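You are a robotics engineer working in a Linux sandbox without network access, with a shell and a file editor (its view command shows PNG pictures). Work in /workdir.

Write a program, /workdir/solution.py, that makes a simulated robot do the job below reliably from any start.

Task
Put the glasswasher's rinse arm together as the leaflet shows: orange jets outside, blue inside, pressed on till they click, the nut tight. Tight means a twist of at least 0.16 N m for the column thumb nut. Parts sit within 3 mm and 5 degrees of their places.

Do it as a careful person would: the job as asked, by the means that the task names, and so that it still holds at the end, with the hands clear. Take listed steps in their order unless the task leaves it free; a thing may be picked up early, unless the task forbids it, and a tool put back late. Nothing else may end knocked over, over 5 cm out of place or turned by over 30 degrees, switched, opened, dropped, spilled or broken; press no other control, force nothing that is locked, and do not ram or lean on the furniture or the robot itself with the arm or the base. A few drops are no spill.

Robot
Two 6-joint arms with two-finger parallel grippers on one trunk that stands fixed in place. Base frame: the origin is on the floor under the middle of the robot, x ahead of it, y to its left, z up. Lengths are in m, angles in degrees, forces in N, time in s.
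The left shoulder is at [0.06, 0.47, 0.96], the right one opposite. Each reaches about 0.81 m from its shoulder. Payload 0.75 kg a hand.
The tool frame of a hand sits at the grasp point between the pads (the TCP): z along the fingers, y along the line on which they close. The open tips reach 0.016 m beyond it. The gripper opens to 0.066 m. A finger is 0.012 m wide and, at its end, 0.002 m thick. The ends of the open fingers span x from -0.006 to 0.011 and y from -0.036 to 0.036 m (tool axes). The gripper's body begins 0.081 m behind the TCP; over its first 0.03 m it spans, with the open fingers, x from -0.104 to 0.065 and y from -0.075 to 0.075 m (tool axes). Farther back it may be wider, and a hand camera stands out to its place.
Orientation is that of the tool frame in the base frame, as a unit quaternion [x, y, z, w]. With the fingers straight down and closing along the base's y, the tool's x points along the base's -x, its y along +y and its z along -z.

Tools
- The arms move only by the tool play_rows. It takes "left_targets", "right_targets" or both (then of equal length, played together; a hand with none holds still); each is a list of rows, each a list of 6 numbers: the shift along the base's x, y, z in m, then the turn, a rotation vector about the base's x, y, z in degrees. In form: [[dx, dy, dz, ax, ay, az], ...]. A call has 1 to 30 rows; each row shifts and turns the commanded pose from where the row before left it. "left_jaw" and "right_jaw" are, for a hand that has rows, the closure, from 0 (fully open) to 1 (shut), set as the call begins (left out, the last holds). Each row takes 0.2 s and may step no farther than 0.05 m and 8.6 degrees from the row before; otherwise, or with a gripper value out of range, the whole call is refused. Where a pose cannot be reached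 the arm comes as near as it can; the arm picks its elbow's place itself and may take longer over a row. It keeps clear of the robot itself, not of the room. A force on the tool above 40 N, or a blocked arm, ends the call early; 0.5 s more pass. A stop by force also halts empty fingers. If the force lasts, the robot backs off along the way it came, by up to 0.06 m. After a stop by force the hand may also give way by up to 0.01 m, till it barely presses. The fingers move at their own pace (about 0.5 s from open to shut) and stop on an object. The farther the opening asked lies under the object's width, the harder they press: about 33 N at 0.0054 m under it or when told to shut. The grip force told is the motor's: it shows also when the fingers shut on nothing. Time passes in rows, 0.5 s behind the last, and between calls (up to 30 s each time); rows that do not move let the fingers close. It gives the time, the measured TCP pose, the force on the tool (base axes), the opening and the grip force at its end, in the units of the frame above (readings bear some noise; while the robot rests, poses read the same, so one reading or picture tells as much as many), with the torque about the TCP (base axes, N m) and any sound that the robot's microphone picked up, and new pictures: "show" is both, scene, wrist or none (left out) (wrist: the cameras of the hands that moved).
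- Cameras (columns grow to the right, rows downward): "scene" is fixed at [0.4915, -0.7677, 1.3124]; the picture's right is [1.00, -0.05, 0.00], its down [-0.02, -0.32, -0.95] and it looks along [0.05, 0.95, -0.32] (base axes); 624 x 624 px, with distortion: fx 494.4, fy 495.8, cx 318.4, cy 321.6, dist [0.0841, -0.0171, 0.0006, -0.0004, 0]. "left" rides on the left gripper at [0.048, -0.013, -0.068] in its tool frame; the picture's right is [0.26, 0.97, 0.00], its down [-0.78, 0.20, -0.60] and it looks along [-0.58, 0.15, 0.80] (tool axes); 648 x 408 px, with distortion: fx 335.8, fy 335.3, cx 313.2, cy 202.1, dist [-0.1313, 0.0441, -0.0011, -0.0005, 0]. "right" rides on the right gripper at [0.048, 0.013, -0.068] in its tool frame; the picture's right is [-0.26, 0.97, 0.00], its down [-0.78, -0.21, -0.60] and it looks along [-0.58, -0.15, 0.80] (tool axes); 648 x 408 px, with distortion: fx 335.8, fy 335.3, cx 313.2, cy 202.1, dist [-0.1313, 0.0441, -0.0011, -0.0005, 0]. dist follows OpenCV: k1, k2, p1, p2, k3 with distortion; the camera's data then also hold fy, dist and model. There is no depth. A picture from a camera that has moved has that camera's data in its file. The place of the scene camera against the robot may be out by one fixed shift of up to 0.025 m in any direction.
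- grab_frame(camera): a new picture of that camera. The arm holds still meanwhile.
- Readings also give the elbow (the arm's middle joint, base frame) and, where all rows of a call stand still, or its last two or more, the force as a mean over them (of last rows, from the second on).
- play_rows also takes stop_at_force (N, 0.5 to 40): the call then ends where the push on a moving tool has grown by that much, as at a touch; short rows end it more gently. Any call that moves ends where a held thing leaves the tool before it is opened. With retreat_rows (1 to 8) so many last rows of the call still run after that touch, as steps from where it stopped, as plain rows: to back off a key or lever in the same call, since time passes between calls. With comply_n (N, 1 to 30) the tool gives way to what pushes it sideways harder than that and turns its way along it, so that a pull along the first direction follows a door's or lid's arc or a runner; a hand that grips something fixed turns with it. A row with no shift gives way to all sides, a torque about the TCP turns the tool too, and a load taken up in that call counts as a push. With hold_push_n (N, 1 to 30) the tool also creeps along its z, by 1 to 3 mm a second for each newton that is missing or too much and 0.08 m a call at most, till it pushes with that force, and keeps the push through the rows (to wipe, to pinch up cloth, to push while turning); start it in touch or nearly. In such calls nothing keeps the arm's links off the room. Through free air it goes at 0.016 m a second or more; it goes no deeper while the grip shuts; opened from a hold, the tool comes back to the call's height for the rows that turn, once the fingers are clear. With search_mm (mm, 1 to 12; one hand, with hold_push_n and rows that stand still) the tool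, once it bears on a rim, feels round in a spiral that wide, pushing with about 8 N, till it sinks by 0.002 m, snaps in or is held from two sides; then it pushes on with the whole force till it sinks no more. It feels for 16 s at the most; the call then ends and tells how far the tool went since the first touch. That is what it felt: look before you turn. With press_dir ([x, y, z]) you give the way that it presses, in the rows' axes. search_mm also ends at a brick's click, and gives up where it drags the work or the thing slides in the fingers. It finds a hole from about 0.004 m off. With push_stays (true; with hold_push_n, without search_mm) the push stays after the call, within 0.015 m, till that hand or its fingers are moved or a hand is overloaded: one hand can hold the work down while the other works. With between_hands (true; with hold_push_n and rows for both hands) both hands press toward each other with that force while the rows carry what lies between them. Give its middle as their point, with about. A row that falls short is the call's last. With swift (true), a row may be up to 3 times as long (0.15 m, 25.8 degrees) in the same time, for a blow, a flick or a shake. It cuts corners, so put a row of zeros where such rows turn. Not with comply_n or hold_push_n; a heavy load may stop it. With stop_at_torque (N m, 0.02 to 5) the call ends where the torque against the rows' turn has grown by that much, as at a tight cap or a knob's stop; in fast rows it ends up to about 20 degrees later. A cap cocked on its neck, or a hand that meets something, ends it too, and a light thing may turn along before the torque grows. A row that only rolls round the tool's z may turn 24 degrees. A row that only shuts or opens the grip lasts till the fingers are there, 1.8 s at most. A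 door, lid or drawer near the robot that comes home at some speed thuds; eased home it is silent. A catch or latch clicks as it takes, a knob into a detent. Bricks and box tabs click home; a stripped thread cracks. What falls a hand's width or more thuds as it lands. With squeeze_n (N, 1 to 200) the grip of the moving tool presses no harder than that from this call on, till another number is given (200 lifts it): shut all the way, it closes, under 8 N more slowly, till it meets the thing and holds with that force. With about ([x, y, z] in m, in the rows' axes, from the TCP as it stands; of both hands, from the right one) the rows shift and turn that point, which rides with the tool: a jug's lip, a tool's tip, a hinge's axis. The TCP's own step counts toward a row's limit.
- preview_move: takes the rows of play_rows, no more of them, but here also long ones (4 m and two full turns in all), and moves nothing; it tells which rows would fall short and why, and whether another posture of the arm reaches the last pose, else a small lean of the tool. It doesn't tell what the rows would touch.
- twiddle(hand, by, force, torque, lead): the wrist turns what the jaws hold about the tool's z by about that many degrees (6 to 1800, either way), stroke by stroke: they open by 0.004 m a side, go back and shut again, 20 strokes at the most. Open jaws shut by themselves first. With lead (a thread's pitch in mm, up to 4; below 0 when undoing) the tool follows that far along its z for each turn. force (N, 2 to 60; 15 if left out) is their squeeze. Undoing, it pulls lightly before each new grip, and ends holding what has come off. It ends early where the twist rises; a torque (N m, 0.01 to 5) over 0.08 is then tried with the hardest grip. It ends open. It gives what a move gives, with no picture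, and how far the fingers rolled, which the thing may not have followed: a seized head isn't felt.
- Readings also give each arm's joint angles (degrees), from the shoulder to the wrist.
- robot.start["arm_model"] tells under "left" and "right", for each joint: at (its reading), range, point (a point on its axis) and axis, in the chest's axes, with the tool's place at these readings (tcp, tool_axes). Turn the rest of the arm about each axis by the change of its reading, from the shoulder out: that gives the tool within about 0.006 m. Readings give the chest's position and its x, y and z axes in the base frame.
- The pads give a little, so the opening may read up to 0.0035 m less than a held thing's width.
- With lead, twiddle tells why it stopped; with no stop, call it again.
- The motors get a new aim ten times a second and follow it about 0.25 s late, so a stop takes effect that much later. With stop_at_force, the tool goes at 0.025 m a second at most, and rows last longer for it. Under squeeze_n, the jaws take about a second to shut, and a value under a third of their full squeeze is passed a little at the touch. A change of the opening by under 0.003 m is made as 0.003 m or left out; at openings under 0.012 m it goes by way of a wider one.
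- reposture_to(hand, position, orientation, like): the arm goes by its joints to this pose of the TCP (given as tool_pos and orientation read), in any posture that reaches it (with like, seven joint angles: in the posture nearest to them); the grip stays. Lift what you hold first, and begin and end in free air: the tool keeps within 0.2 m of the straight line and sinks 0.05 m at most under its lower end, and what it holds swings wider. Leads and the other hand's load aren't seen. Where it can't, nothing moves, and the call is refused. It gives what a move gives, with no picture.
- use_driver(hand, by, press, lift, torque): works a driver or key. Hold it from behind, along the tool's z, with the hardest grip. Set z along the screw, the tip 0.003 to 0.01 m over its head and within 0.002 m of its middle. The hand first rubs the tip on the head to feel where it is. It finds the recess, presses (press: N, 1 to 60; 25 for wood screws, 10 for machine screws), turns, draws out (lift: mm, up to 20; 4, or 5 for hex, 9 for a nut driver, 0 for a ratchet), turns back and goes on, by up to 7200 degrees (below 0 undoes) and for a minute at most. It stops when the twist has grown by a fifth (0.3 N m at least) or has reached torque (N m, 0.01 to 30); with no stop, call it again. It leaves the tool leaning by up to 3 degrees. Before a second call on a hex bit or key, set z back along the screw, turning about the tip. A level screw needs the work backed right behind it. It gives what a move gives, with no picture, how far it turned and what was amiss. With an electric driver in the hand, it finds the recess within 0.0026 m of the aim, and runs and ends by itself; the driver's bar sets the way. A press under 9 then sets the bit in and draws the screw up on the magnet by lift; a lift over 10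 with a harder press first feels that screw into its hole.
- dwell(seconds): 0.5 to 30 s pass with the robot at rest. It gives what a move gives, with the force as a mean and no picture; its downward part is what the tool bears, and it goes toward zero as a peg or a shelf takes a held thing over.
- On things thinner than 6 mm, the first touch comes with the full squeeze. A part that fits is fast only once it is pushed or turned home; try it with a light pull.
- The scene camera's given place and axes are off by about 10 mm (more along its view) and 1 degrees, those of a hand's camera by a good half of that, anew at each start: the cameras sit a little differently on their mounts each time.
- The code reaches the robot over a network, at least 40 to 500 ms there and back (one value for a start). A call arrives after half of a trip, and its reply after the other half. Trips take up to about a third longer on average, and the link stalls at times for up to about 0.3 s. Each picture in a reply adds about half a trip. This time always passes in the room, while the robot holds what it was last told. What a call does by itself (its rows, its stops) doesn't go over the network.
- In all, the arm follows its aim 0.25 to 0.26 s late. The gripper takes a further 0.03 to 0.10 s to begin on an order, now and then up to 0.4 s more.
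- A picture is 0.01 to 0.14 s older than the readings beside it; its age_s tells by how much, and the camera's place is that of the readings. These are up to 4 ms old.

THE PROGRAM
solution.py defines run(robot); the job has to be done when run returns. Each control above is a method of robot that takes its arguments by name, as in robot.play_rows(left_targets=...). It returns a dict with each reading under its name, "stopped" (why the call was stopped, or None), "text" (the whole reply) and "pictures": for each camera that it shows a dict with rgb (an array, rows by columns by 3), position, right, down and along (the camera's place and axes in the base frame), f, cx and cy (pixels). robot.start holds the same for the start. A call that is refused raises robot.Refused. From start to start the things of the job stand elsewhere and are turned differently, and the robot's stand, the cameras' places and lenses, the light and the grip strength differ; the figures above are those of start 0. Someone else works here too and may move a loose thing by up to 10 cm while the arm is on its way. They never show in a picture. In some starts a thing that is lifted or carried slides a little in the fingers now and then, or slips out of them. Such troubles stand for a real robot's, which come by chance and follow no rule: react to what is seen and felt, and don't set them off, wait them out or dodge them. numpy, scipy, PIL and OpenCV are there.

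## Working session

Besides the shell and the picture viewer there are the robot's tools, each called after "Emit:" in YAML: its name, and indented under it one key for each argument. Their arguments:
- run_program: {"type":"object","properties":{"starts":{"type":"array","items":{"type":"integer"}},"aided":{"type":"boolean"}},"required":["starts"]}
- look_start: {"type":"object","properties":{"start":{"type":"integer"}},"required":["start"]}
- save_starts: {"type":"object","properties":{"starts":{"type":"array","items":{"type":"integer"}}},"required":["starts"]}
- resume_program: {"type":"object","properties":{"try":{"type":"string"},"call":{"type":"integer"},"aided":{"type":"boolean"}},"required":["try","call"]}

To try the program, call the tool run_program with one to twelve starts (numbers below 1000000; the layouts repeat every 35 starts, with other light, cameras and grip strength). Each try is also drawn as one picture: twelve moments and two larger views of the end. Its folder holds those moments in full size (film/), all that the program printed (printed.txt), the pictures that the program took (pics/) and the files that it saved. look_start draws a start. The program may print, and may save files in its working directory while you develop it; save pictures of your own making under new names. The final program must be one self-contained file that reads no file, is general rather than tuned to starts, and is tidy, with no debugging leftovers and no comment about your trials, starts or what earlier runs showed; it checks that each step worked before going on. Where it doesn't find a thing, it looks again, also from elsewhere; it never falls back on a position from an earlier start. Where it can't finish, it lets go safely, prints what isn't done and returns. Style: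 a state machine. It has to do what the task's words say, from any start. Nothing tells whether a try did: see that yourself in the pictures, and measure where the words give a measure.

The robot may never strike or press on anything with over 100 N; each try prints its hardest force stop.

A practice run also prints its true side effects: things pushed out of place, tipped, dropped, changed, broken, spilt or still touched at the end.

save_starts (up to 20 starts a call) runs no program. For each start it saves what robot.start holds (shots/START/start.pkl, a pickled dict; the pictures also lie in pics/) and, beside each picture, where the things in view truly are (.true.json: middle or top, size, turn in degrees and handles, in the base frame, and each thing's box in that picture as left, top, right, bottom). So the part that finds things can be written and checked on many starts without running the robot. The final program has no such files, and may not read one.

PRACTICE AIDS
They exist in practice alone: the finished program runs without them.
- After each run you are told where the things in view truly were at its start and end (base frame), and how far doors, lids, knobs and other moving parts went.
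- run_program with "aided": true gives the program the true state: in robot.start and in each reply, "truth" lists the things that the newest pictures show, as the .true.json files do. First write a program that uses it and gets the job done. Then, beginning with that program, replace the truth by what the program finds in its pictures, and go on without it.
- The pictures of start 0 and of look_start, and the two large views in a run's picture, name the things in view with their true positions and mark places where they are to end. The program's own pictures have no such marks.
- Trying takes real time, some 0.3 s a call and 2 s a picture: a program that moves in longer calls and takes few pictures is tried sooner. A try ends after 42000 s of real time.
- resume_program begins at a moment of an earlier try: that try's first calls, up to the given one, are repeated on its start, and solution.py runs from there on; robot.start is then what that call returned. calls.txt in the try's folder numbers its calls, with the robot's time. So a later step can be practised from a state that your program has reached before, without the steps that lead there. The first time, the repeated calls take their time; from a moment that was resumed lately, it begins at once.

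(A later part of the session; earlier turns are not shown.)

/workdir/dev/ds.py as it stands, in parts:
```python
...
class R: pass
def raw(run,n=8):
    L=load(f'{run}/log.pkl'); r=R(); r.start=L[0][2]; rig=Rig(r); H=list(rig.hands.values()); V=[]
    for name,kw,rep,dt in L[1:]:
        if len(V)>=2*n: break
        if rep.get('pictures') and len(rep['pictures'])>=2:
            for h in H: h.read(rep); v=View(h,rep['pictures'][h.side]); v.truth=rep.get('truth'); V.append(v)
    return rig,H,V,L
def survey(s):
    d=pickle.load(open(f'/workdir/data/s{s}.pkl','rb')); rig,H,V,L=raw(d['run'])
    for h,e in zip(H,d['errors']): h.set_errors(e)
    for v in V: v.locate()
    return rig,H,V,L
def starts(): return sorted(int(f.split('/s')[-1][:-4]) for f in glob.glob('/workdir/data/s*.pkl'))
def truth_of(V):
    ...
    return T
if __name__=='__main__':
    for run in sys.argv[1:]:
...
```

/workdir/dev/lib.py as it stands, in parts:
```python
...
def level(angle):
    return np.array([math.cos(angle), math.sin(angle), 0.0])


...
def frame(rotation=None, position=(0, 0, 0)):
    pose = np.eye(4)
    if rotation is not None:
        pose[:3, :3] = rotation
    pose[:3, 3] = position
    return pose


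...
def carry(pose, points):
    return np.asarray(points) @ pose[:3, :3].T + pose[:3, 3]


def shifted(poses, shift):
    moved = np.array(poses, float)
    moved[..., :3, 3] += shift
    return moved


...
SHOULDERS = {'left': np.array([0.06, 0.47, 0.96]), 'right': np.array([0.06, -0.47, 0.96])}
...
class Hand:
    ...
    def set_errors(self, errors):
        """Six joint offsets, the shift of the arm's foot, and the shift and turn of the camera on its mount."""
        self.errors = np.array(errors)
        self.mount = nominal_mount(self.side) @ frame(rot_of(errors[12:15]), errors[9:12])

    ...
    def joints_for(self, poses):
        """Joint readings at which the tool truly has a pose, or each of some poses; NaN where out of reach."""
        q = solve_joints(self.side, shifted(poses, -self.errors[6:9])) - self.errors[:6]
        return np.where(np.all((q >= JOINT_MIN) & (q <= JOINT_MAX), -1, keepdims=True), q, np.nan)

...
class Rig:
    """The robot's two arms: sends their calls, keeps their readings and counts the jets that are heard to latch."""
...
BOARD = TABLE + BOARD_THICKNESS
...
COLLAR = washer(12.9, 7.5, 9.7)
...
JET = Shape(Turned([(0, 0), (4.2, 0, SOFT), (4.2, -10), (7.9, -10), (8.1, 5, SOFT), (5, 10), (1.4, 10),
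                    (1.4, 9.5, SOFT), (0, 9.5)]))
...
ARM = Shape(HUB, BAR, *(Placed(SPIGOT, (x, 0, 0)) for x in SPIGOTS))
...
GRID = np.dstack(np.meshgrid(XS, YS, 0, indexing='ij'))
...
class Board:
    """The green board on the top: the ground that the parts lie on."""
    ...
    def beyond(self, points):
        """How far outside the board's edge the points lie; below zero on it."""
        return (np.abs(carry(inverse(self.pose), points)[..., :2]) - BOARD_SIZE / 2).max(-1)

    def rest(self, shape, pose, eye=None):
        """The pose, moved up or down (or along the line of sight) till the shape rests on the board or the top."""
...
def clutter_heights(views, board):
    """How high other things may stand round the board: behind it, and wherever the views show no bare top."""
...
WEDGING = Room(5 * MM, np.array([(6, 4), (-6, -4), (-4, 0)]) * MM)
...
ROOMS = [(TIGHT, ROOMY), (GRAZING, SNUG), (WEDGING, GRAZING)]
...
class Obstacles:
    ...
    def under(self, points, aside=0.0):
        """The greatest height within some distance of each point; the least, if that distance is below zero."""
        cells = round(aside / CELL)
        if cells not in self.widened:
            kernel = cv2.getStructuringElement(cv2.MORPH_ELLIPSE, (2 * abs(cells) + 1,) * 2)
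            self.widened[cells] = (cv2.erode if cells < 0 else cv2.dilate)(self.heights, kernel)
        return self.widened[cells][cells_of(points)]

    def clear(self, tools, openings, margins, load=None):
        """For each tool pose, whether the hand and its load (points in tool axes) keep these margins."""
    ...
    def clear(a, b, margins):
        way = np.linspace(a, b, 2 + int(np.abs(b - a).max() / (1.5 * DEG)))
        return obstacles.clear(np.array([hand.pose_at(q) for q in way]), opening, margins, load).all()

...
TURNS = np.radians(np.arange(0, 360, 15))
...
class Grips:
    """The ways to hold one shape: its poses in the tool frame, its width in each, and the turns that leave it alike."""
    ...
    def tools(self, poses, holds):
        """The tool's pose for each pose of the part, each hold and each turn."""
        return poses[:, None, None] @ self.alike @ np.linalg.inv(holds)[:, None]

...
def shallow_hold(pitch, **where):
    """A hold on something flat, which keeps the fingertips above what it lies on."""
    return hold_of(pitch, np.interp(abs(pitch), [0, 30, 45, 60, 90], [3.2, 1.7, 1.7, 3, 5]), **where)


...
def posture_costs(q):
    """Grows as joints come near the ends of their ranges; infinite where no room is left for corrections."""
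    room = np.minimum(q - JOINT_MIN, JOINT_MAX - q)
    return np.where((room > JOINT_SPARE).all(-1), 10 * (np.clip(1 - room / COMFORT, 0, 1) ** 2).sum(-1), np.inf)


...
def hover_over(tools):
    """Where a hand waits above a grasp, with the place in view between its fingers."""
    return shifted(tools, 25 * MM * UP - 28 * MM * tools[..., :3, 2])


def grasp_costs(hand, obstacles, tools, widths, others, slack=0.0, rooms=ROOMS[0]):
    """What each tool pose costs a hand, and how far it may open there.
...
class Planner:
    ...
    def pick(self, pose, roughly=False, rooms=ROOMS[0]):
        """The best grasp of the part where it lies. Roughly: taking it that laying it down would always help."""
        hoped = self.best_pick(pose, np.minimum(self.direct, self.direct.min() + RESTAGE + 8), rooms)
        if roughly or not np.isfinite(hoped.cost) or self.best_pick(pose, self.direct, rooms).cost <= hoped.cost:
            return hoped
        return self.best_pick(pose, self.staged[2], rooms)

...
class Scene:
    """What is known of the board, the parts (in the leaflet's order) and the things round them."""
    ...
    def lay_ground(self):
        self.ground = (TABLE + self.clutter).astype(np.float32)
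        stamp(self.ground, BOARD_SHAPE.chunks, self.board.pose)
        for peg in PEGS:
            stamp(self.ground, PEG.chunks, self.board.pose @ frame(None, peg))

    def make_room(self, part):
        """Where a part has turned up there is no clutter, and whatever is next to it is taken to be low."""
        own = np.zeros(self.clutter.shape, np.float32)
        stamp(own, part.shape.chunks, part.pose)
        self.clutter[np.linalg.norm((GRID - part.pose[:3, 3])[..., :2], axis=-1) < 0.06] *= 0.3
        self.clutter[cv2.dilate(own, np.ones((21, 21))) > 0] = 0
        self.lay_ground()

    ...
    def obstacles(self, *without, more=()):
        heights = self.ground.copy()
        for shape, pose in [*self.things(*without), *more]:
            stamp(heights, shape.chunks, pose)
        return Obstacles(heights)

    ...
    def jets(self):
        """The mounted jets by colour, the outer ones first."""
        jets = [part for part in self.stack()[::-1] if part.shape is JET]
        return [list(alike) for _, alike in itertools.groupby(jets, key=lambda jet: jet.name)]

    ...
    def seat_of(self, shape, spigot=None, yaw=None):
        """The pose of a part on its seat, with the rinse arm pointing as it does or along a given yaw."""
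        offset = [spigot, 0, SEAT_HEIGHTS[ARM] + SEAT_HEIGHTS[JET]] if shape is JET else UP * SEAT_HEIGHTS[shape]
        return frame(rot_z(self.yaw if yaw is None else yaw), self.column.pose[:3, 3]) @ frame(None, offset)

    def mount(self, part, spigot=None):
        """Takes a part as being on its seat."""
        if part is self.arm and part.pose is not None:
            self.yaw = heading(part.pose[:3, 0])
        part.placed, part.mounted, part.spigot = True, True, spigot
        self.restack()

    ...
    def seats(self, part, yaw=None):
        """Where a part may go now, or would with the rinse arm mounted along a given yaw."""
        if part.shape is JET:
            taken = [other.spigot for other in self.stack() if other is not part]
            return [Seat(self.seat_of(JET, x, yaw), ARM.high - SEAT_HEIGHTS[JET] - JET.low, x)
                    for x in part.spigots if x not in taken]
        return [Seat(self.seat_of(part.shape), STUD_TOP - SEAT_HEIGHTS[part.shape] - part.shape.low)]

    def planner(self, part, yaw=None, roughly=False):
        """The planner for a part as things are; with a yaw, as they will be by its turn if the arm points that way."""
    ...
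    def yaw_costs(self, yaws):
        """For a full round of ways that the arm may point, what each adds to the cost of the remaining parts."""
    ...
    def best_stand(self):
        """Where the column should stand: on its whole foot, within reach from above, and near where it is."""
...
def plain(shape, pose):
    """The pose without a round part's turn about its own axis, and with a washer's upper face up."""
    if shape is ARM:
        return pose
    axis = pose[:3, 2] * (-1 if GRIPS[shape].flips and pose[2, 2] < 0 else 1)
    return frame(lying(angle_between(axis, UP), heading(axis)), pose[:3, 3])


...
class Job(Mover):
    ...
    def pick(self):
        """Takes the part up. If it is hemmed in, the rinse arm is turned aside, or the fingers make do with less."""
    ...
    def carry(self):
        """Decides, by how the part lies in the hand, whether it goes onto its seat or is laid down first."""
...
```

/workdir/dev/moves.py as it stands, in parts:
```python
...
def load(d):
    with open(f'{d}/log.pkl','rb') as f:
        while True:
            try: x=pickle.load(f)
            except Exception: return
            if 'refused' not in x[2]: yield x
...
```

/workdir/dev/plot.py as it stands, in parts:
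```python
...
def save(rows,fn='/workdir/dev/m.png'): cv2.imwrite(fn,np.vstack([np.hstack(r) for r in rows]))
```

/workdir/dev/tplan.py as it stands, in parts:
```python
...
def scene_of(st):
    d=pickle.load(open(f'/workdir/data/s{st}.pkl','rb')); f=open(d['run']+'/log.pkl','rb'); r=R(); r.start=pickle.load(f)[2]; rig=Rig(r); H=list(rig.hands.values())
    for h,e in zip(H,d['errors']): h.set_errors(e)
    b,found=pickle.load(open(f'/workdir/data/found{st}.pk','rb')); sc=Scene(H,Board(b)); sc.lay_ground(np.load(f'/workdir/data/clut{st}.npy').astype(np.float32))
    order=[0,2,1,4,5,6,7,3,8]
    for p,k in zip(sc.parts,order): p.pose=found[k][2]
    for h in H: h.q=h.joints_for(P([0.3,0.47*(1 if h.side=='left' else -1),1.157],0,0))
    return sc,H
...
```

```bash
cd /workdir/dev && sed -i "s#/workdir/data/s\*.pkl#/workdir/data/s[0-9]*.pkl#" ds.py && python - <<'EOF'
import pickle,glob,numpy as np,sys
sys.path.insert(0,'/workdir/dev')
from ds import *
seen=set()
for st in starts():
    b,found=pickle.load(open(f'/workdir/data/found{st}.pk','rb')); B=Board(b)
    if st%35 in seen: continue
    seen.add(st%35)
    o=[f"{n.split()[-1]}{np.round(p[:2,3],2).tolist()}b{B.beyond(p[:3,3])*1000:.0f}" for n,c,p in found if B.beyond(p[:3,3])>-0.005]
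    if o: print(st,st%35,np.round(b[:2,3],2),*o)
print(len(seen), GRID.shape)
EOF
```

```text
2 2 [0.47 0.14] collar[0.34, -0.14]b9 jet[0.49, -0.2]b50 nut[0.44, -0.19]b45
3 3 [0.47 0.14] collar[0.35, -0.03]b-2 jet[0.5, -0.17]b24 nut[0.45, -0.21]b57
4 4 [0.52 0.14] jet[0.4, -0.11]b-5 jet[0.4, -0.16]b13 nut[0.49, -0.21]b57
5 5 [0.46 0.09] jet[0.49, -0.25]b49
6 6 [0.48 0.13] nut[0.4, -0.17]b15
7 7 [0.47 0.14] arm[0.6, 0.12]b-4 jet[0.51, -0.17]b27
8 8 [0.47 0.05] arm[0.61, -0.11]b9 jet[0.36, -0.26]b19
9 9 [0.47 0.14] jet[0.51, -0.2]b51 nut[0.39, -0.15]b-1
10 10 [0.48 0.14] collar[0.35, -0.07]b6 jet[0.38, -0.17]b13
11 11 [0.47 0.14] jet[0.49, -0.18]b36
14 14 [0.49 0.18] jet[0.45, -0.14]b30
15 15 [0.47 0.03] ring[0.33, -0.1]b9 nut[0.47, -0.28]b18
16 16 [0.47 0.09] nut[0.41, -0.21]b16
18 18 [0.47 0.14] jet[0.38, -0.18]b35
21 21 [0.47 0.19] column[0.34, 0.2]b-3 jet[0.39, -0.14]b38 jet[0.32, 0.46]b17 jet[0.45, -0.15]b51
22 22 [0.52 0.14] jet[0.52, -0.18]b24
23 23 [0.47 0.19] collar[0.33, 0.04]b10 nut[0.5, -0.12]b21
24 24 [0.47 0.24] column[0.35, 0.24]b-1 nut[0.46, -0.06]b11
27 27 [0.47 0.14] collar[0.62, 0.07]b21 jet[0.5, -0.17]b16 nut[0.36, -0.18]b24
30 30 [0.47 0.15] collar[0.6, 0.03]b8 jet[0.39, -0.14]b-4 nut[0.46, -0.17]b26
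31 31 [0.47 0.14] ring[0.34, 0.35]b5 collar[0.61, 0.08]b11 jet[0.5, -0.17]b19 jet[0.45, -0.2]b45
32 32 [0.47 0.14] column[0.34, 0.13]b8 ring[0.34, 0.34]b8
33 33 [0.47 0.14] collar[0.33, -0.07]b11
35 0 [0.52 0.14] collar[0.38, -0.01]b6 jet[0.51, -0.19]b40
47 12 [0.48 0.14] collar[0.61, 0.14]b9 nut[0.38, -0.16]b9
54 19 [0.48 0.13] jet[0.52, -0.19]b31
61 26 [0.52 0.18] jet[0.47, -0.15]b35 nut[0.57, -0.13]b15
64 29 [0.47 0.24] collar[0.6, 0.36]b6
69 34 [0.52 0.09] collar[0.39, -0.18]b4 jet[0.53, -0.21]b17
71 1 [0.47 0.1 ] ring[0.6, 0.22]b6
35 (430, 680, 3)
```

```bash
cd /workdir/dev && cat > tmove.py <<'EOF'
from ds import *
def layouts():
    seen={}
    for st in starts(): seen.setdefault(st%35,st)
    return [seen[k] for k in sorted(seen)]
def scene_of(st):
    d=pickle.load(open(f'/workdir/data/s{st}.pkl','rb')); f=open(d['run']+'/log.pkl','rb'); r=R(); r.start=pickle.load(f)[2]; rig=Rig(r); H=list(rig.hands.values())
    for h,e in zip(H,d['errors']): h.set_errors(e)
    b,found=pickle.load(open(f'/workdir/data/found{st}.pk','rb')); B=Board(b); fn=f'/workdir/data/base{st}.npy'
    if not os.path.exists(fn):
        _,_,V,_=survey(st); np.save(fn,clutter_heights(V,B).astype(np.float32))
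    sc=Scene(H,B,np.load(fn))
    for p,k in zip(sc.parts,[0,2,1,4,5,6,7,3,8]): p.pose=plain(p.shape,found[k][2]); sc.make_room(p)
    for h in H: h.q=h.joints_for(P([0.3,0.47*(1 if h.side=='left' else -1),1.157],0,0))
    return sc,H
def stages(st):
    sc,H=scene_of(st); sc.column.pose=frame(None,sc.best_stand())
    for part in sc.parts[1:]:
        yield sc,part
        if part is sc.arm:
            costs=sc.yaw_costs(TURNS[:12]); part.pose=sc.seat_of(ARM,yaw=TURNS[costs.argmin()]); sc.mount(part)
        else:
            seat=sc.seats(part)[0]; part.pose=seat.pose; sc.mount(part,seat.spigot)
def feasible(sc,part):
    pl=sc.planner(part,roughly=True)
    for k,rooms in enumerate(ROOMS):
        if np.isfinite(pl.pick(part.pose,True,rooms).cost): return str(k)
    if sc.arm.mounted:
        for k,rooms in enumerate(ROOMS):
            if any(np.isfinite(sc.planner(part,sc.yaw+a).pick(part.pose,True,rooms).cost) for a in TURNS[:12:2]): return 'T'
    return 'X'
if __name__=='__main__':
    half=int(sys.argv[1]); cases=[]; tot=collections.Counter()
    for st in layouts()[half::2]:
        rng=np.random.default_rng(st); o=[]
        for sc,part in stages(st):
            p0,c0=part.pose,sc.clutter.copy(); on=sc.board.beyond(p0[:3,3])<0; ob=sc.obstacles(part,*([sc.arm]+sum(sc.jets(),[]) if sc.arm.mounted else [])); res=''
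            for _ in range(60):
                if len(res)>=4: break
                p=shifted(p0,rng.uniform(0.05,0.095)*level(rng.uniform(0,7))); sk=carry(p,part.shape.skin)
                if (sc.board.beyond(p[:3,3])<0)!=on or (part.shape is not ARM and np.ptp(np.sign(sc.board.beyond(sk)))>0): continue
                part.pose=p=sc.board.rest(part.shape,p); sk=carry(p,part.shape.skin); sc.make_room(part)
                ob=sc.obstacles(part,*([sc.arm]+sum(sc.jets(),[]) if sc.arm.mounted else []))
                if (ob.under(sk,0.008)<BOARD+0.009).all():
                    r=feasible(sc,part); res+=r; tot[r]+=1
                    if r=='X': cases.append((st,sc.parts.index(part),p)); o.append(f"[{np.round(p[:2,3],3).tolist()} b{sc.board.beyond(p[:3,3])*1000:.0f} col{np.linalg.norm((p-sc.column.pose)[:2,3])*1000:.0f}]")
                sc.clutter=c0.copy(); sc.lay_ground(); part.pose=p0
            o.append(part.name.split()[0 if part.shape is JET else -1][:4]+':'+res)
        print(st,*o,flush=True)
    print(tot); pickle.dump(cases,open(f'/workdir/data/cases{half}.pk','wb'))
EOF
(OMP_NUM_THREADS=1 python tmove.py 0 > tm0.txt 2>&1 &) ; OMP_NUM_THREADS=1 timeout 570 python tmove.py 1 > tm1.txt 2>&1; cat tm0.txt tm1.txt
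```

```text
35 ring:0000 arm:0000 blue:0000 blue:0000 oran:0000 oran:0000 coll:0000 nut:0000
2 ring:0000 arm:0000 blue:0020 blue:0010 oran:0000 oran:0000 coll:0000 nut:0000
4 ring:0000 arm:0000 blue:0000 blue:0000 oran:0000 oran:0000 coll:0000 nut:0000
6 ring:0000 arm:0000 blue:0000 blue:0000 oran:0000 oran:0000 coll:0000 nut:0000
8 ring:0000 [[0.61, -0.029] b12 col236] [[0.692, -0.075] b93 col331] arm:X0X0 blue:0000 blue:0000 oran:0000 oran:0000 coll:0000 nut:0000
10 ring:0000 arm:0000 blue:0000 blue:0000 oran:0000 oran:0000 coll:0020 nut:0000
47 ring:0000 arm:0000 blue:0000 blue:0T2T oran:0000 oran:0000 [[0.705, 0.127] b101 col296] coll:X100 nut:0000
14 ring:0000 arm:0000 blue:0000 blue:0000 oran:0000 oran:0000 coll:0000 nut:000T
16 ring:0000 arm:0000 blue:0000 blue:10T0 oran:0000 oran:0000 coll:0000 nut:0000
18 ring:0000 arm:0000 blue:T002 blue:0000 oran:0000 oran:0000 coll:0000 nut:0000
20 ring:0000 arm:0000 blue:0000 blue:0000 oran:0000 oran:0000 coll:000T nut:0000
22 ring:0000 arm:0000 blue:0000 blue:TT01 oran:0000 oran:0000 coll:0T00 nut:0000
24 ring:0000 arm:0000 blue:0000 blue:0000 oran:0000 oran:0000 coll:0000 nut:0000
61 ring:0000 arm:0000 blue:0000 blue:0000 oran:0000 oran:0000 coll:0000 nut:0000
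28 ring:0000 arm:0000 blue:0000 blue:0000 oran:0000 oran:0000 coll:0000 nut:0000
30 ring:0000 arm:0000 blue:0000 blue:0000 oran:0000 oran:0000 [[0.655, 0.034] b58 col258] [[0.691, 0.06] b94 col285] [[0.682, 0.04] b85 col281] coll:0XXX nut:0000
32 ring:0000 arm:0000 blue:0000 blue:0000 oran:0000 oran:0000 coll:0000 nut:00T0
69 ring:0000 arm:0000 blue:0010 blue:0000 oran:0000 oran:0000 coll:0000 nut:0000
Counter({'0': 551, 'T': 10, 'X': 6, '1': 5, '2': 4})
71 ring:0010 arm:0000 blue:0000 blue:0000 oran:0000 oran:0T00 coll:0000 nut:0020
3 ring:0000 arm:0000 blue:0000 blue:0000 oran:0000 oran:0000 coll:000T nut:0000
5 ring:0000 arm:0000 blue:0000 blue:0000 oran:0000 oran:0000 coll:0000 nut:0000
7 ring:0000 arm:0000 blue:0000 blue:0000 oran:0000 oran:0000 coll:0000 nut:0000
9 ring:0000 arm:000 blue:0200 blue:0000 oran:0000 oran:0000 coll:0000 nut:0000
11 ring:0000 arm:0000 blue:0000 blue:0000 oran:0000 oran:0000 coll:0000 nut:0000
13 ring:0000 arm:0000 blue:0000 blue:0000 oran:0000 oran:0000 coll:0000 nut:0000
15 ring:0000 arm:0000 blue:0000 blue:0000 oran:0000 oran:0000 coll:0000 nut:0000
52 ring:0000 arm:0000 blue:0000 blue:0000 oran:0000 oran:0000 coll:0000 nut:0000
54 ring:0000 arm:0000 blue:0000 blue:0000 oran:0000 oran:0000 coll:0000 nut:0000
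21 ring:0000 arm:0000 blue:0000 blue:0000 oran:0000 oran:0000 coll:0000 nut:0000
23 ring:0000 arm:0000 blue:0000 blue:0000 oran:000T oran:0000 coll:2000 nut:0000
25 ring:0000 arm:0000 blue:0000 blue:0000 oran:0000 oran:0000 coll:0000 nut:0000
27 ring:0000 arm:0000 blue:0000 blue:0000 oran:0000 oran:0000 [[0.685, 0.024] b90 col306] [[0.706, 0.071] b111 col313] [[0.698, 0.074] b103 col304] [[0.696, 0.084] b101 col300] coll:XXXX nut:0000
64 ring:0000 arm:0000 blue:0000 blue:0000 oran:0000 oran:0000 coll:0000 nut:0000
31 ring:0000 arm:0000 blue:0000 blue:0000 oran:0000 oran:0000 [[0.698, 0.081] b100 col299] [[0.66, 0.017] b62 col285] coll:XX00 nut:0000
33 ring:0000 arm:0000 blue:0T00 blue:0000 oran:0000 oran:0000 coll:0000 nut:0000
Counter({'0': 529, 'X': 6, 'T': 4, '2': 3, '1': 1})
```

```bash
cd /workdir/dev && cat > tcase.py <<'EOF'
from tmove import *
import lib
cases=sum([pickle.load(open(f'/workdir/data/cases{h}.pk','rb')) for h in(0,1)],[])+[(27,7,frame(None,[0.682,0.069,0.905]))]
for st in sorted({c[0] for c in cases}):
    for sc,part in stages(st):
        for s,k,p in cases:
            if s==st and k==sc.parts.index(part):
                p0,c0=part.pose,sc.clutter.copy(); part.pose=p; sc.make_room(part); ob=sc.obstacles(part); o=[]
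                if part.shape is COLLAR:
                    ps=np.r_[np.arange(-60,-30,1.5),np.arange(30,60,1.5)]; g=Grips([shallow_hold(a) for a in ps],25.8,np.radians(np.arange(0,360,5)),(-31,38))
                    for h in sc.hands:
                        t=g.tools(p[None],g.holds)[0]; reach=np.isfinite(posture_costs(h.joints_for(t))).any(1)
                        c=grasp_costs(h,ob,t,0.0258,lambda t:[hover_over(t)],0,ROOMS[2])[0]
                        cl=ob.clear(t.reshape(-1,4,4),0.031,WEDGING.margins).reshape(t.shape[:2]).any(1)
                        if reach.any(): o.append(f"{h.side} d{np.linalg.norm((p[:3,3]-SHOULDERS[h.side])[:2]):.3f} reach {ps[reach&(ps<0)].max(initial=-99)},{ps[reach&(ps>0)].min(initial=99)} clear {ps[cl].min()},{ps[cl].max()} ok {ps[np.isfinite(c).any(1)]}")
                print(st,part.name,np.round(p[:3,3],3),feasible(sc,part),*o,flush=True)
                sc.clutter=c0.copy(); sc.lay_ground(); part.pose=p0
EOF
python tcase.py
```

```text
8 rinse arm [ 0.61 -0.03  0.91] X
8 rinse arm [ 0.69 -0.07  0.91] X
27 red collar [0.69 0.02 0.91] X left d0.767 reach -55.5,57.0 clear -39.0,46.5 ok []Traceback (most recent call last):
  File "/workdir/dev/tcase.py", line 15, in <module>
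    if reach.any(): o.append(f"{h.side} d{np.linalg.norm((p[:3,3]-SHOULDERS[h.side])[:2]):.3f} reach {ps[reach&(ps<0)].max(initial=-99)},{ps[reach&(ps>0)].min(initial=99)} clear {ps[cl].min()},{ps[cl].max()} ok {ps[np.isfinite(c).any(1)]}")
                                                                                                                                                                                   ~~~~~~~~~~^^
    return umr_minimum(a, axis, None, out, keepdims, initial, where)
ValueError: zero-size array to reduction operation minimum which has no identity
```

```bash
cd /workdir && cat dev/miss.py; python dev/miss.py 032 031 | cut -c1-220 | head -70; cat dev/trace.py | head -120
```

```text
"""miss.py RUNS : true offset (outward, across) of a jet from its spigot just before each descent, and how far down it came"""
import pickle,sys,re,glob,numpy as np
def load(d):
    out=[]
    with open(f'{d}/log.pkl','rb') as f:
        while True:
            try:
                x=pickle.load(f)
                if 'refused' not in x[2]: out.append(x)
            except EOFError: return out
rows=[]
for d in sorted(sum([glob.glob(f'runs/{a}_*') for a in sys.argv[1:]],[])):
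    L=None; t=open(d+'/log.txt').read()
    for m in re.finditer(r'== set_jet.*?\n((?:(?!^==).*\n)*)',t,re.M):
        last=None; x=None; at=None
        for line in m.group(1).splitlines():
            a=re.match(r'  (\d+) \d+s',line)
            if a: last=int(a.group(1))
            if line.startswith('     spigot'): x=float(line.split()[1])
            if line.startswith('     settled'): at=last
            if line.startswith('     lowered'):
                L=L or load(d); T=L[at][2].get('truth') or []
                arm=[k for k in T if k['name']=='rinse arm']; js=[k for k in T if k['name']=='rinse jet' and k['centre'][2]>0.992]
                if not arm or not js: continue
                c=np.array(arm[0]['centre'][:2]); u=np.array([np.cos(np.radians(arm[0]['yaw'])),np.sin(np.radians(arm[0]['yaw']))])
                j=max(js,key=lambda k:k['centre'][2]); v=np.array(j['centre'][:2])-c; u*=np.sign(u@v)
                h=float(re.findall(r'\[\S+ \S+ (\S+)\]',line)[0])
                rows.append((d[5:],abs(x),(v@u-abs(x))*1000,(v@[-u[1],u[0]])*1000,j['centre'][2]*1000,h,h<8.8-abs(x)*62.8-2.2))
for r in rows:
    if not r[6]: print('miss',r[0],r[1],'out %.1f across %.1f z %.0f read %.1f'%r[2:6])
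for x in (0.065,0.125):
    g=np.array([r[2:5] for r in rows if r[1]==x and r[6]]); print(x,'hits',len(g),'mean',g.mean(0).round(2),'sd',g.std(0).round(2),'out range',np.percentile(g[:,0],[0,5,95,100]).round(1),'across',np.percentile(g[:,1],[0,5,95,100]).round(1))
miss 031_start727 0.125 out -2.0 across -1.4 z 999 read 5.9
miss 031_start727 0.125 out -1.2 across 0.0 z 998 read 10.1
miss 031_start727 0.125 out -2.0 across 2.1 z 999 read 6.9
miss 031_start727 0.125 out -0.5 across -0.7 z 1001 read 7.2
miss 031_start727 0.125 out -1.8 across -1.4 z 997 read 6.7
miss 031_start727 0.125 out -0.5 across 0.1 z 998 read 5.2
miss 032_start412 0.125 out -0.8 across -1.1 z 999 read 7.3
miss 032_start412 0.125 out -1.5 across -2.0 z 999 read 8.2
miss 032_start412 0.125 out -0.2 across -1.7 z 999 read 6.3
miss 032_start412 0.125 out -0.2 across 0.5 z 1002 read 10.1
miss 032_start412 0.125 out -0.7 across -2.7 z 1000 read 8.1
miss 032_start412 0.125 out -3.4 across -1.3 z 997 read 8.1
miss 032_start412 0.125 out -2.0 across -0.8 z 1000 read 8.1
miss 032_start412 0.125 out -2.5 across 0.4 z 1000 read 7.8
miss 032_start412 0.125 out -0.2 across -1.8 z 1002 read 10.0
miss 032_start412 0.125 out -0.6 across -0.4 z 997 read -0.1
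miss 032_start412 0.125 out -2.5 across -1.7 z 999 read 7.7
miss 032_start412 0.125 out -2.9 across -0.4 z 1002 read 7.8
miss 032_start412 0.125 out -0.2 across -1.8 z 1003 read 3.0
miss 032_start412 0.125 out 1.1 across -1.4 z 1004 read 12.2
miss 032_start412 0.125 out 1.1 across -1.4 z 1002 read 11.0
miss 032_start412 0.125 out 0.7 across -0.1 z 1002 read 10.0
miss 032_start412 0.125 out -0.2 across -1.8 z 1001 read -0.9
miss 032_start714 0.065 out -0.0 across 1.1 z 999 read 7.0
miss 032_start727 0.125 out -1.3 across -1.2 z 998 read 10.1
miss 032_start727 0.125 out -1.0 across -0.4 z 999 read 9.9
miss 032_start727 0.125 out -0.5 across 0.4 z 998 read 6.4
miss 032_start727 0.125 out -1.0 across -0.4 z 998 read 7.7
miss 032_start727 0.125 out -0.2 across -1.0 z 996 read 10.1
miss 032_start727 0.125 out -3.0 across -1.5 z 999 read 8.3
miss 032_start727 0.125 out -0.5 across 0.4 z 997 read -1.2
miss 032_start727 0.125 out -1.3 across 1.0 z 997 read -0.6
0.065 hits 10 mean [ 1.0000e-02 -3.0000e-02  1.0012e+03] sd [0.62 1.06 1.47] out range [-0.9 -0.8  1.   1. ] across [-2.3 -1.5  1.5  1.6]
0.125 hits 10 mean [ 1.6000e-01 -5.0000e-01  1.0008e+03] sd [0.59 1.14 2.23] out range [-1.1 -0.8  0.9  0.9] across [-1.9 -1.7  1.6  1.6]


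# ================================================================== development tracing (never in the final file)
import os, sys, time, pickle, traceback
_LOG = None
_CPU = time.process_time()
def f1(v, n=1): return '[' + ' '.join(f'{x:.{n}f}' for x in np.ravel(v)) + ']'
def log(*a):
    global _LOG
    if _LOG is None: _LOG = open(os.environ.get('TRACELOG', 'log.txt'), 'w')
    print(*a, file=_LOG, flush=True)
NAMES = {COLUMN: 'col', ARM: 'arm', RING: 'ring', COLLAR: 'collar', JET: 'jet', NUT: 'nut'}
TRUE = {COLUMN: 'rinse column', ARM: 'rinse arm', RING: 'bearing ring', COLLAR: 'thrust collar', JET: 'rinse jet', NUT: 'column thumb nut'}
class Rec:
    def __init__(s, robot):
        s.r = robot; s.start = robot.start; s.Refused = robot.Refused; s.n = 0; s.job = None
        s.f = None if getattr(robot, 'replaying', None) is True else open('log.pkl', 'wb'); s._w('start', {}, robot.start, 0)
    def _w(s, name, kw, r, dt):
        if s.f is None: return
        r = dict(r)
        if r.get('pictures'): r['pictures'] = {c: {**p, 'rgb': None} for c, p in r['pictures'].items()}
        pickle.dump((name, kw, r, dt), s.f); s.f.flush()
    def __getattr__(s, name):
        def f(**kw):
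            t = time.time()
            try: r = getattr(s.r, name)(**kw)
            except s.Refused as e:
                log('REFUSED', name, e); s._w(name, kw, {'refused': str(e)}, 0); raise
            s.n += 1; s._w(name, kw, r, time.time() - t); return r
        return f
JOB = None
def overlay(view, items, S=400):
    uvs = [seen_edges(sh, T, view, [o for o in items if o[1] is not T])[1] for sh, T in items]
    a = uvs[0] if len(uvs[0]) else view.project(items[0][1][:3, 3])[None]
    c = (a.min(0) + a.max(0)) / 2; h = max(45, np.ptp(a, axis=0).max() * 0.62); k = S / (2 * h)
    im = cv2.warpAffine(view.rgb[:, :, ::-1], np.array([[k, 0, -(c[0] - h) * k], [0, k, -(c[1] - h) * k]]), (S, S), flags=cv2.INTER_CUBIC)
    for uv, col in zip(uvs, [(255, 0, 255), (0, 255, 255)] * 9):
        for p in (uv - c + h) * k: cv2.circle(im, (int(round(p[0] * 4)), int(round(p[1] * 4))), 6, col, -1, 16, 2)
    return im
def shot(view, items, tag):
    os.makedirs('fit', exist_ok=True); im = overlay(view, items); t = f'{JOB.rig.robot.n} {tag}'
    cv2.putText(im, t, (4, 16), 0, 0.5, (0, 0, 0), 3); cv2.putText(im, t, (4, 16), 0, 0.5, (255, 255, 255), 1)
    cv2.imwrite(f'fit/{JOB.rig.robot.n:03d}_{tag.split()[0]}.jpg', im)
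def pstr(T): return f1(T[:3, 3] * 1000) + f' t{tilt_of(T) / DEG:.1f}'
def truth(shape, near=None):
    ts = [t for t in JOB.rig.reply.get('truth') or [] if t['name'] == TRUE[shape]]
    if not ts: return ''
    t = min(ts, key=lambda t: np.linalg.norm(np.subtract(t['centre'], near if near is not None else 0)))
    return f"  TRUE {f1(np.array(t['centre']) * 1000, 0)} y{t['yaw']:.0f} t{t['tilt']}"
def hook(owner, name):
    def deco(after):
        get = (lambda: owner[name]) if isinstance(owner, dict) else (lambda: getattr(owner, name)); old = get()
        @functools.wraps(old)
        def new(*a, **k):
            r = old(*a, **k)
            try: after(r, *a, **k)
            except Exception: log('TRACE ERROR', traceback.format_exc())
            return r
        owner.__setitem__(name, new) if isinstance(owner, dict) else setattr(owner, name, new)
    return deco
G = globals(); LASTFIT = []; FITS = []
@hook(Fit, '__init__')
def _(r, self, *a, **k): LASTFIT[:] = [self]; FITS[:] = FITS[-5:] + [self]
@hook(Rig, 'call')
def _(r, self, control, **k):
    who = [f.f_code.co_name for f in (sys._getframe(i) for i in range(2, 8))]; who = [w for w in who if w not in ('play', 'follow', 'new', 'send', 'send_both', 'take_route', 'push')] + ["travel"]
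    for h in self.hands.values():
        if h.side + '_targets' in k or k.get('hand') == h.side:
            log(f"  {self.robot.n} {r['clock']:.0f}s {h.side[0]} {who[0]:9s} r{len(k.get(h.side + '_targets', []))} {f1(h.pose[:3, 3] * 1000)} F{f1(h.force, 0)} w{h.opening * 1000:.1f}" + (f' q6 {h.q[5] / DEG:.0f} tau {h.torques[5]:.3f}' if who[0] == 'roll' else ''),
                r.get('stopped') or '', r.get('heard') or '', 'OUT OF REACH' * ('out of reach' in r['text']))
@hook(G, 'calibrate')
def _(r, hands, views): log('calib', r, *[f1(h.errors * np.r_[[57.3] * 6, [1000] * 6, [57.3] * 3]) for h in hands])
@hook(G, 'convincing')
def _(r, part, fit):
    if fit is not None: part.lastfit = fit
@hook(G, 'find_again')
def _(r, part, views, scene, ignoring=()):
    f = getattr(part, 'lastfit', None); part.lastfit = None
    log('     find', part.name, r, *([pstr(f.pose), f'h{heading(f.pose[:3, 0 if part.shape is ARM else 2]) / DEG:.0f} s{f.score:.2f} c{colour_share(part, f.pose, f.views):.2f}', truth(part.shape, f.pose[:3, 3])] if f else []))
    if f and len(views) < 8: shot(f.views[0], [(part.shape, f.pose)], f'find {f.score:.2f}')
@hook(G, 'fit_from_near')
def _(f, part, view, scene):
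    log('     near', pstr(f.pose), 'd', f1(step_between(part.pose, f.pose) * np.r_[[1000] * 3, [57.3] * 3]), f's{f.score:.2f} n{f.count}', truth(part.shape, f.pose[:3, 3])); shot(view, [(part.shape, f.pose)], f'near {f.score:.2f}')
@hook(G, 'fit_in_hand')
def _(f, load, view):
    log('     held', f1(load.hold[:3, 3] * 1000), f'p{pitch_of(load.hold) / DEG:.1f} ay{load.hold[1, 2] * 57.3:.1f} taken', f1(load.taken[:3, 3] * 1000), f'p{pitch_of(load.taken) / DEG:.1f} s{f.score:.2f} n{f.count}', pstr(f.pose), truth(load.part.shape, f.pose[:3, 3])); shot(view, [(load.part.shape, f.pose)], f'held {f.score:.2f}')
@hook(G, 'fit_assembly')
def _(r, view, scene, radius=0):
    fs = [f for f in FITS if f.views[0] is view and f.shape not in NAMES][-3:]; f = max(fs, key=lambda f: f.score * f.count ** 0.3); FITS.clear()
    log('     assembly', r, pstr(f.pose), f1(scene.column.pose[:3, 3] * 1000), f'y{heading(f.pose[:3, 0]) / DEG:.1f}', *[f's{g.score:.2f} n{g.count}' for g in fs], truth(COLUMN), truth(ARM) * scene.arm.mounted); shot(view, [(f.shape, f.pose)] + scene.things(*scene.stack()), f'asm {f.score:.2f}')
HOLES = []
@hook(G, 'black_hole')
def _(r, view, point, hidden): HOLES.append('-' if r is None else f1(r - view.project(point)))
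@hook(G, 'sight_spigot')
def _(r, view, scene, x):
    log('     spigot', x, *HOLES, r is not None and f1(r * 1000) + ' d' + f1((r - scene.seat_of(JET, x)[:3, 3]) * 1000)); HOLES.clear()
@hook(Mover, 'stir')
def _(r, self, hand, tool, radius): log('     stirred', radius * 1000, f1((hand.pose - tool)[:3, 3] * 1000))
@hook(G, 'seen_in_place')
def _(r, part, view, scene):
    f = LASTFIT[0]; log('     inplace', part.name, r, 'd', f1((f.pose - part.pose)[:3, 3] * 1000), f's{f.score:.2f} n{f.count} c{colour_share(part, f.pose, [view]):.2f}', truth(part.shape, f.pose[:3, 3])); shot(view, [(part.shape, f.pose)], f'place{NAMES[part.shape]}{part.spigot or ""} {f.score:.2f}')
def cstr(c): return 'none' if c is None else f"{c.hand.side} cost {c.cost:.1f} hold p{pitch_of(c.hold) / DEG:.0f} at {f1((c.tool @ c.hold)[:3, 3] * 1000, 0)} yaw {heading(-c.tool[:3, 0]) / DEG:.0f} pitch {math.asin(-c.tool[2, 0]) / DEG:.0f} open {c.opening * 1000:.0f} q{f1(c.hand.joints_for(c.tool) / DEG, 0)} seat {c.seat and (c.seat.spigot or 'col')}"
@hook(Planner, 'pick')
def _(c, self, pose, roughly=False, rooms=ROOMS[0]):
    if not roughly: log('     PICK', cstr(c), 'room', [r is rooms for r in ROOMS].index(True))
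@hook(Planner, 'place')
def _(c, self, *a, **k): log('     PLACE', cstr(c))
@hook(G, 'plan_pair')
def _(r, *a):
    if sys._getframe(2).f_code.co_name == 'press_home': log('     PAIR', r and [cstr(c) for c in r.values()])
@hook(Scene, 'best_turn')
def _(r, self, part, rooms): log('     TURN', r and (round(r[0] / DEG), cstr(r[1])))
@hook(G, 'plan_slide')
def _(r, hands, obstacles, pose, shift): log('     SLIDE', f1(shift * 1000, 0), cstr(r))
@hook(Mover, 'drag')
def _(r, self, hand, tool, force): log('     dragged', f1((hand.pose - tool)[:3, 3] * 1000))
@hook(Mover, 'settle')
def _(r, self, hand, tool, tolerance, point=(0, 0, 0), slack=0, tries=4): log('     settled', f1((carry(hand.pose, point) - carry(tool, point)) * 1000))
@hook(Mover, 'lower')
def _(r, self, hand, tool, heights, point, stirs=()): log('     lowered', f1((carry(hand.pose, point) - carry(tool, point)) * 1000), 'of', f1(np.array(heights) * 1000))
```

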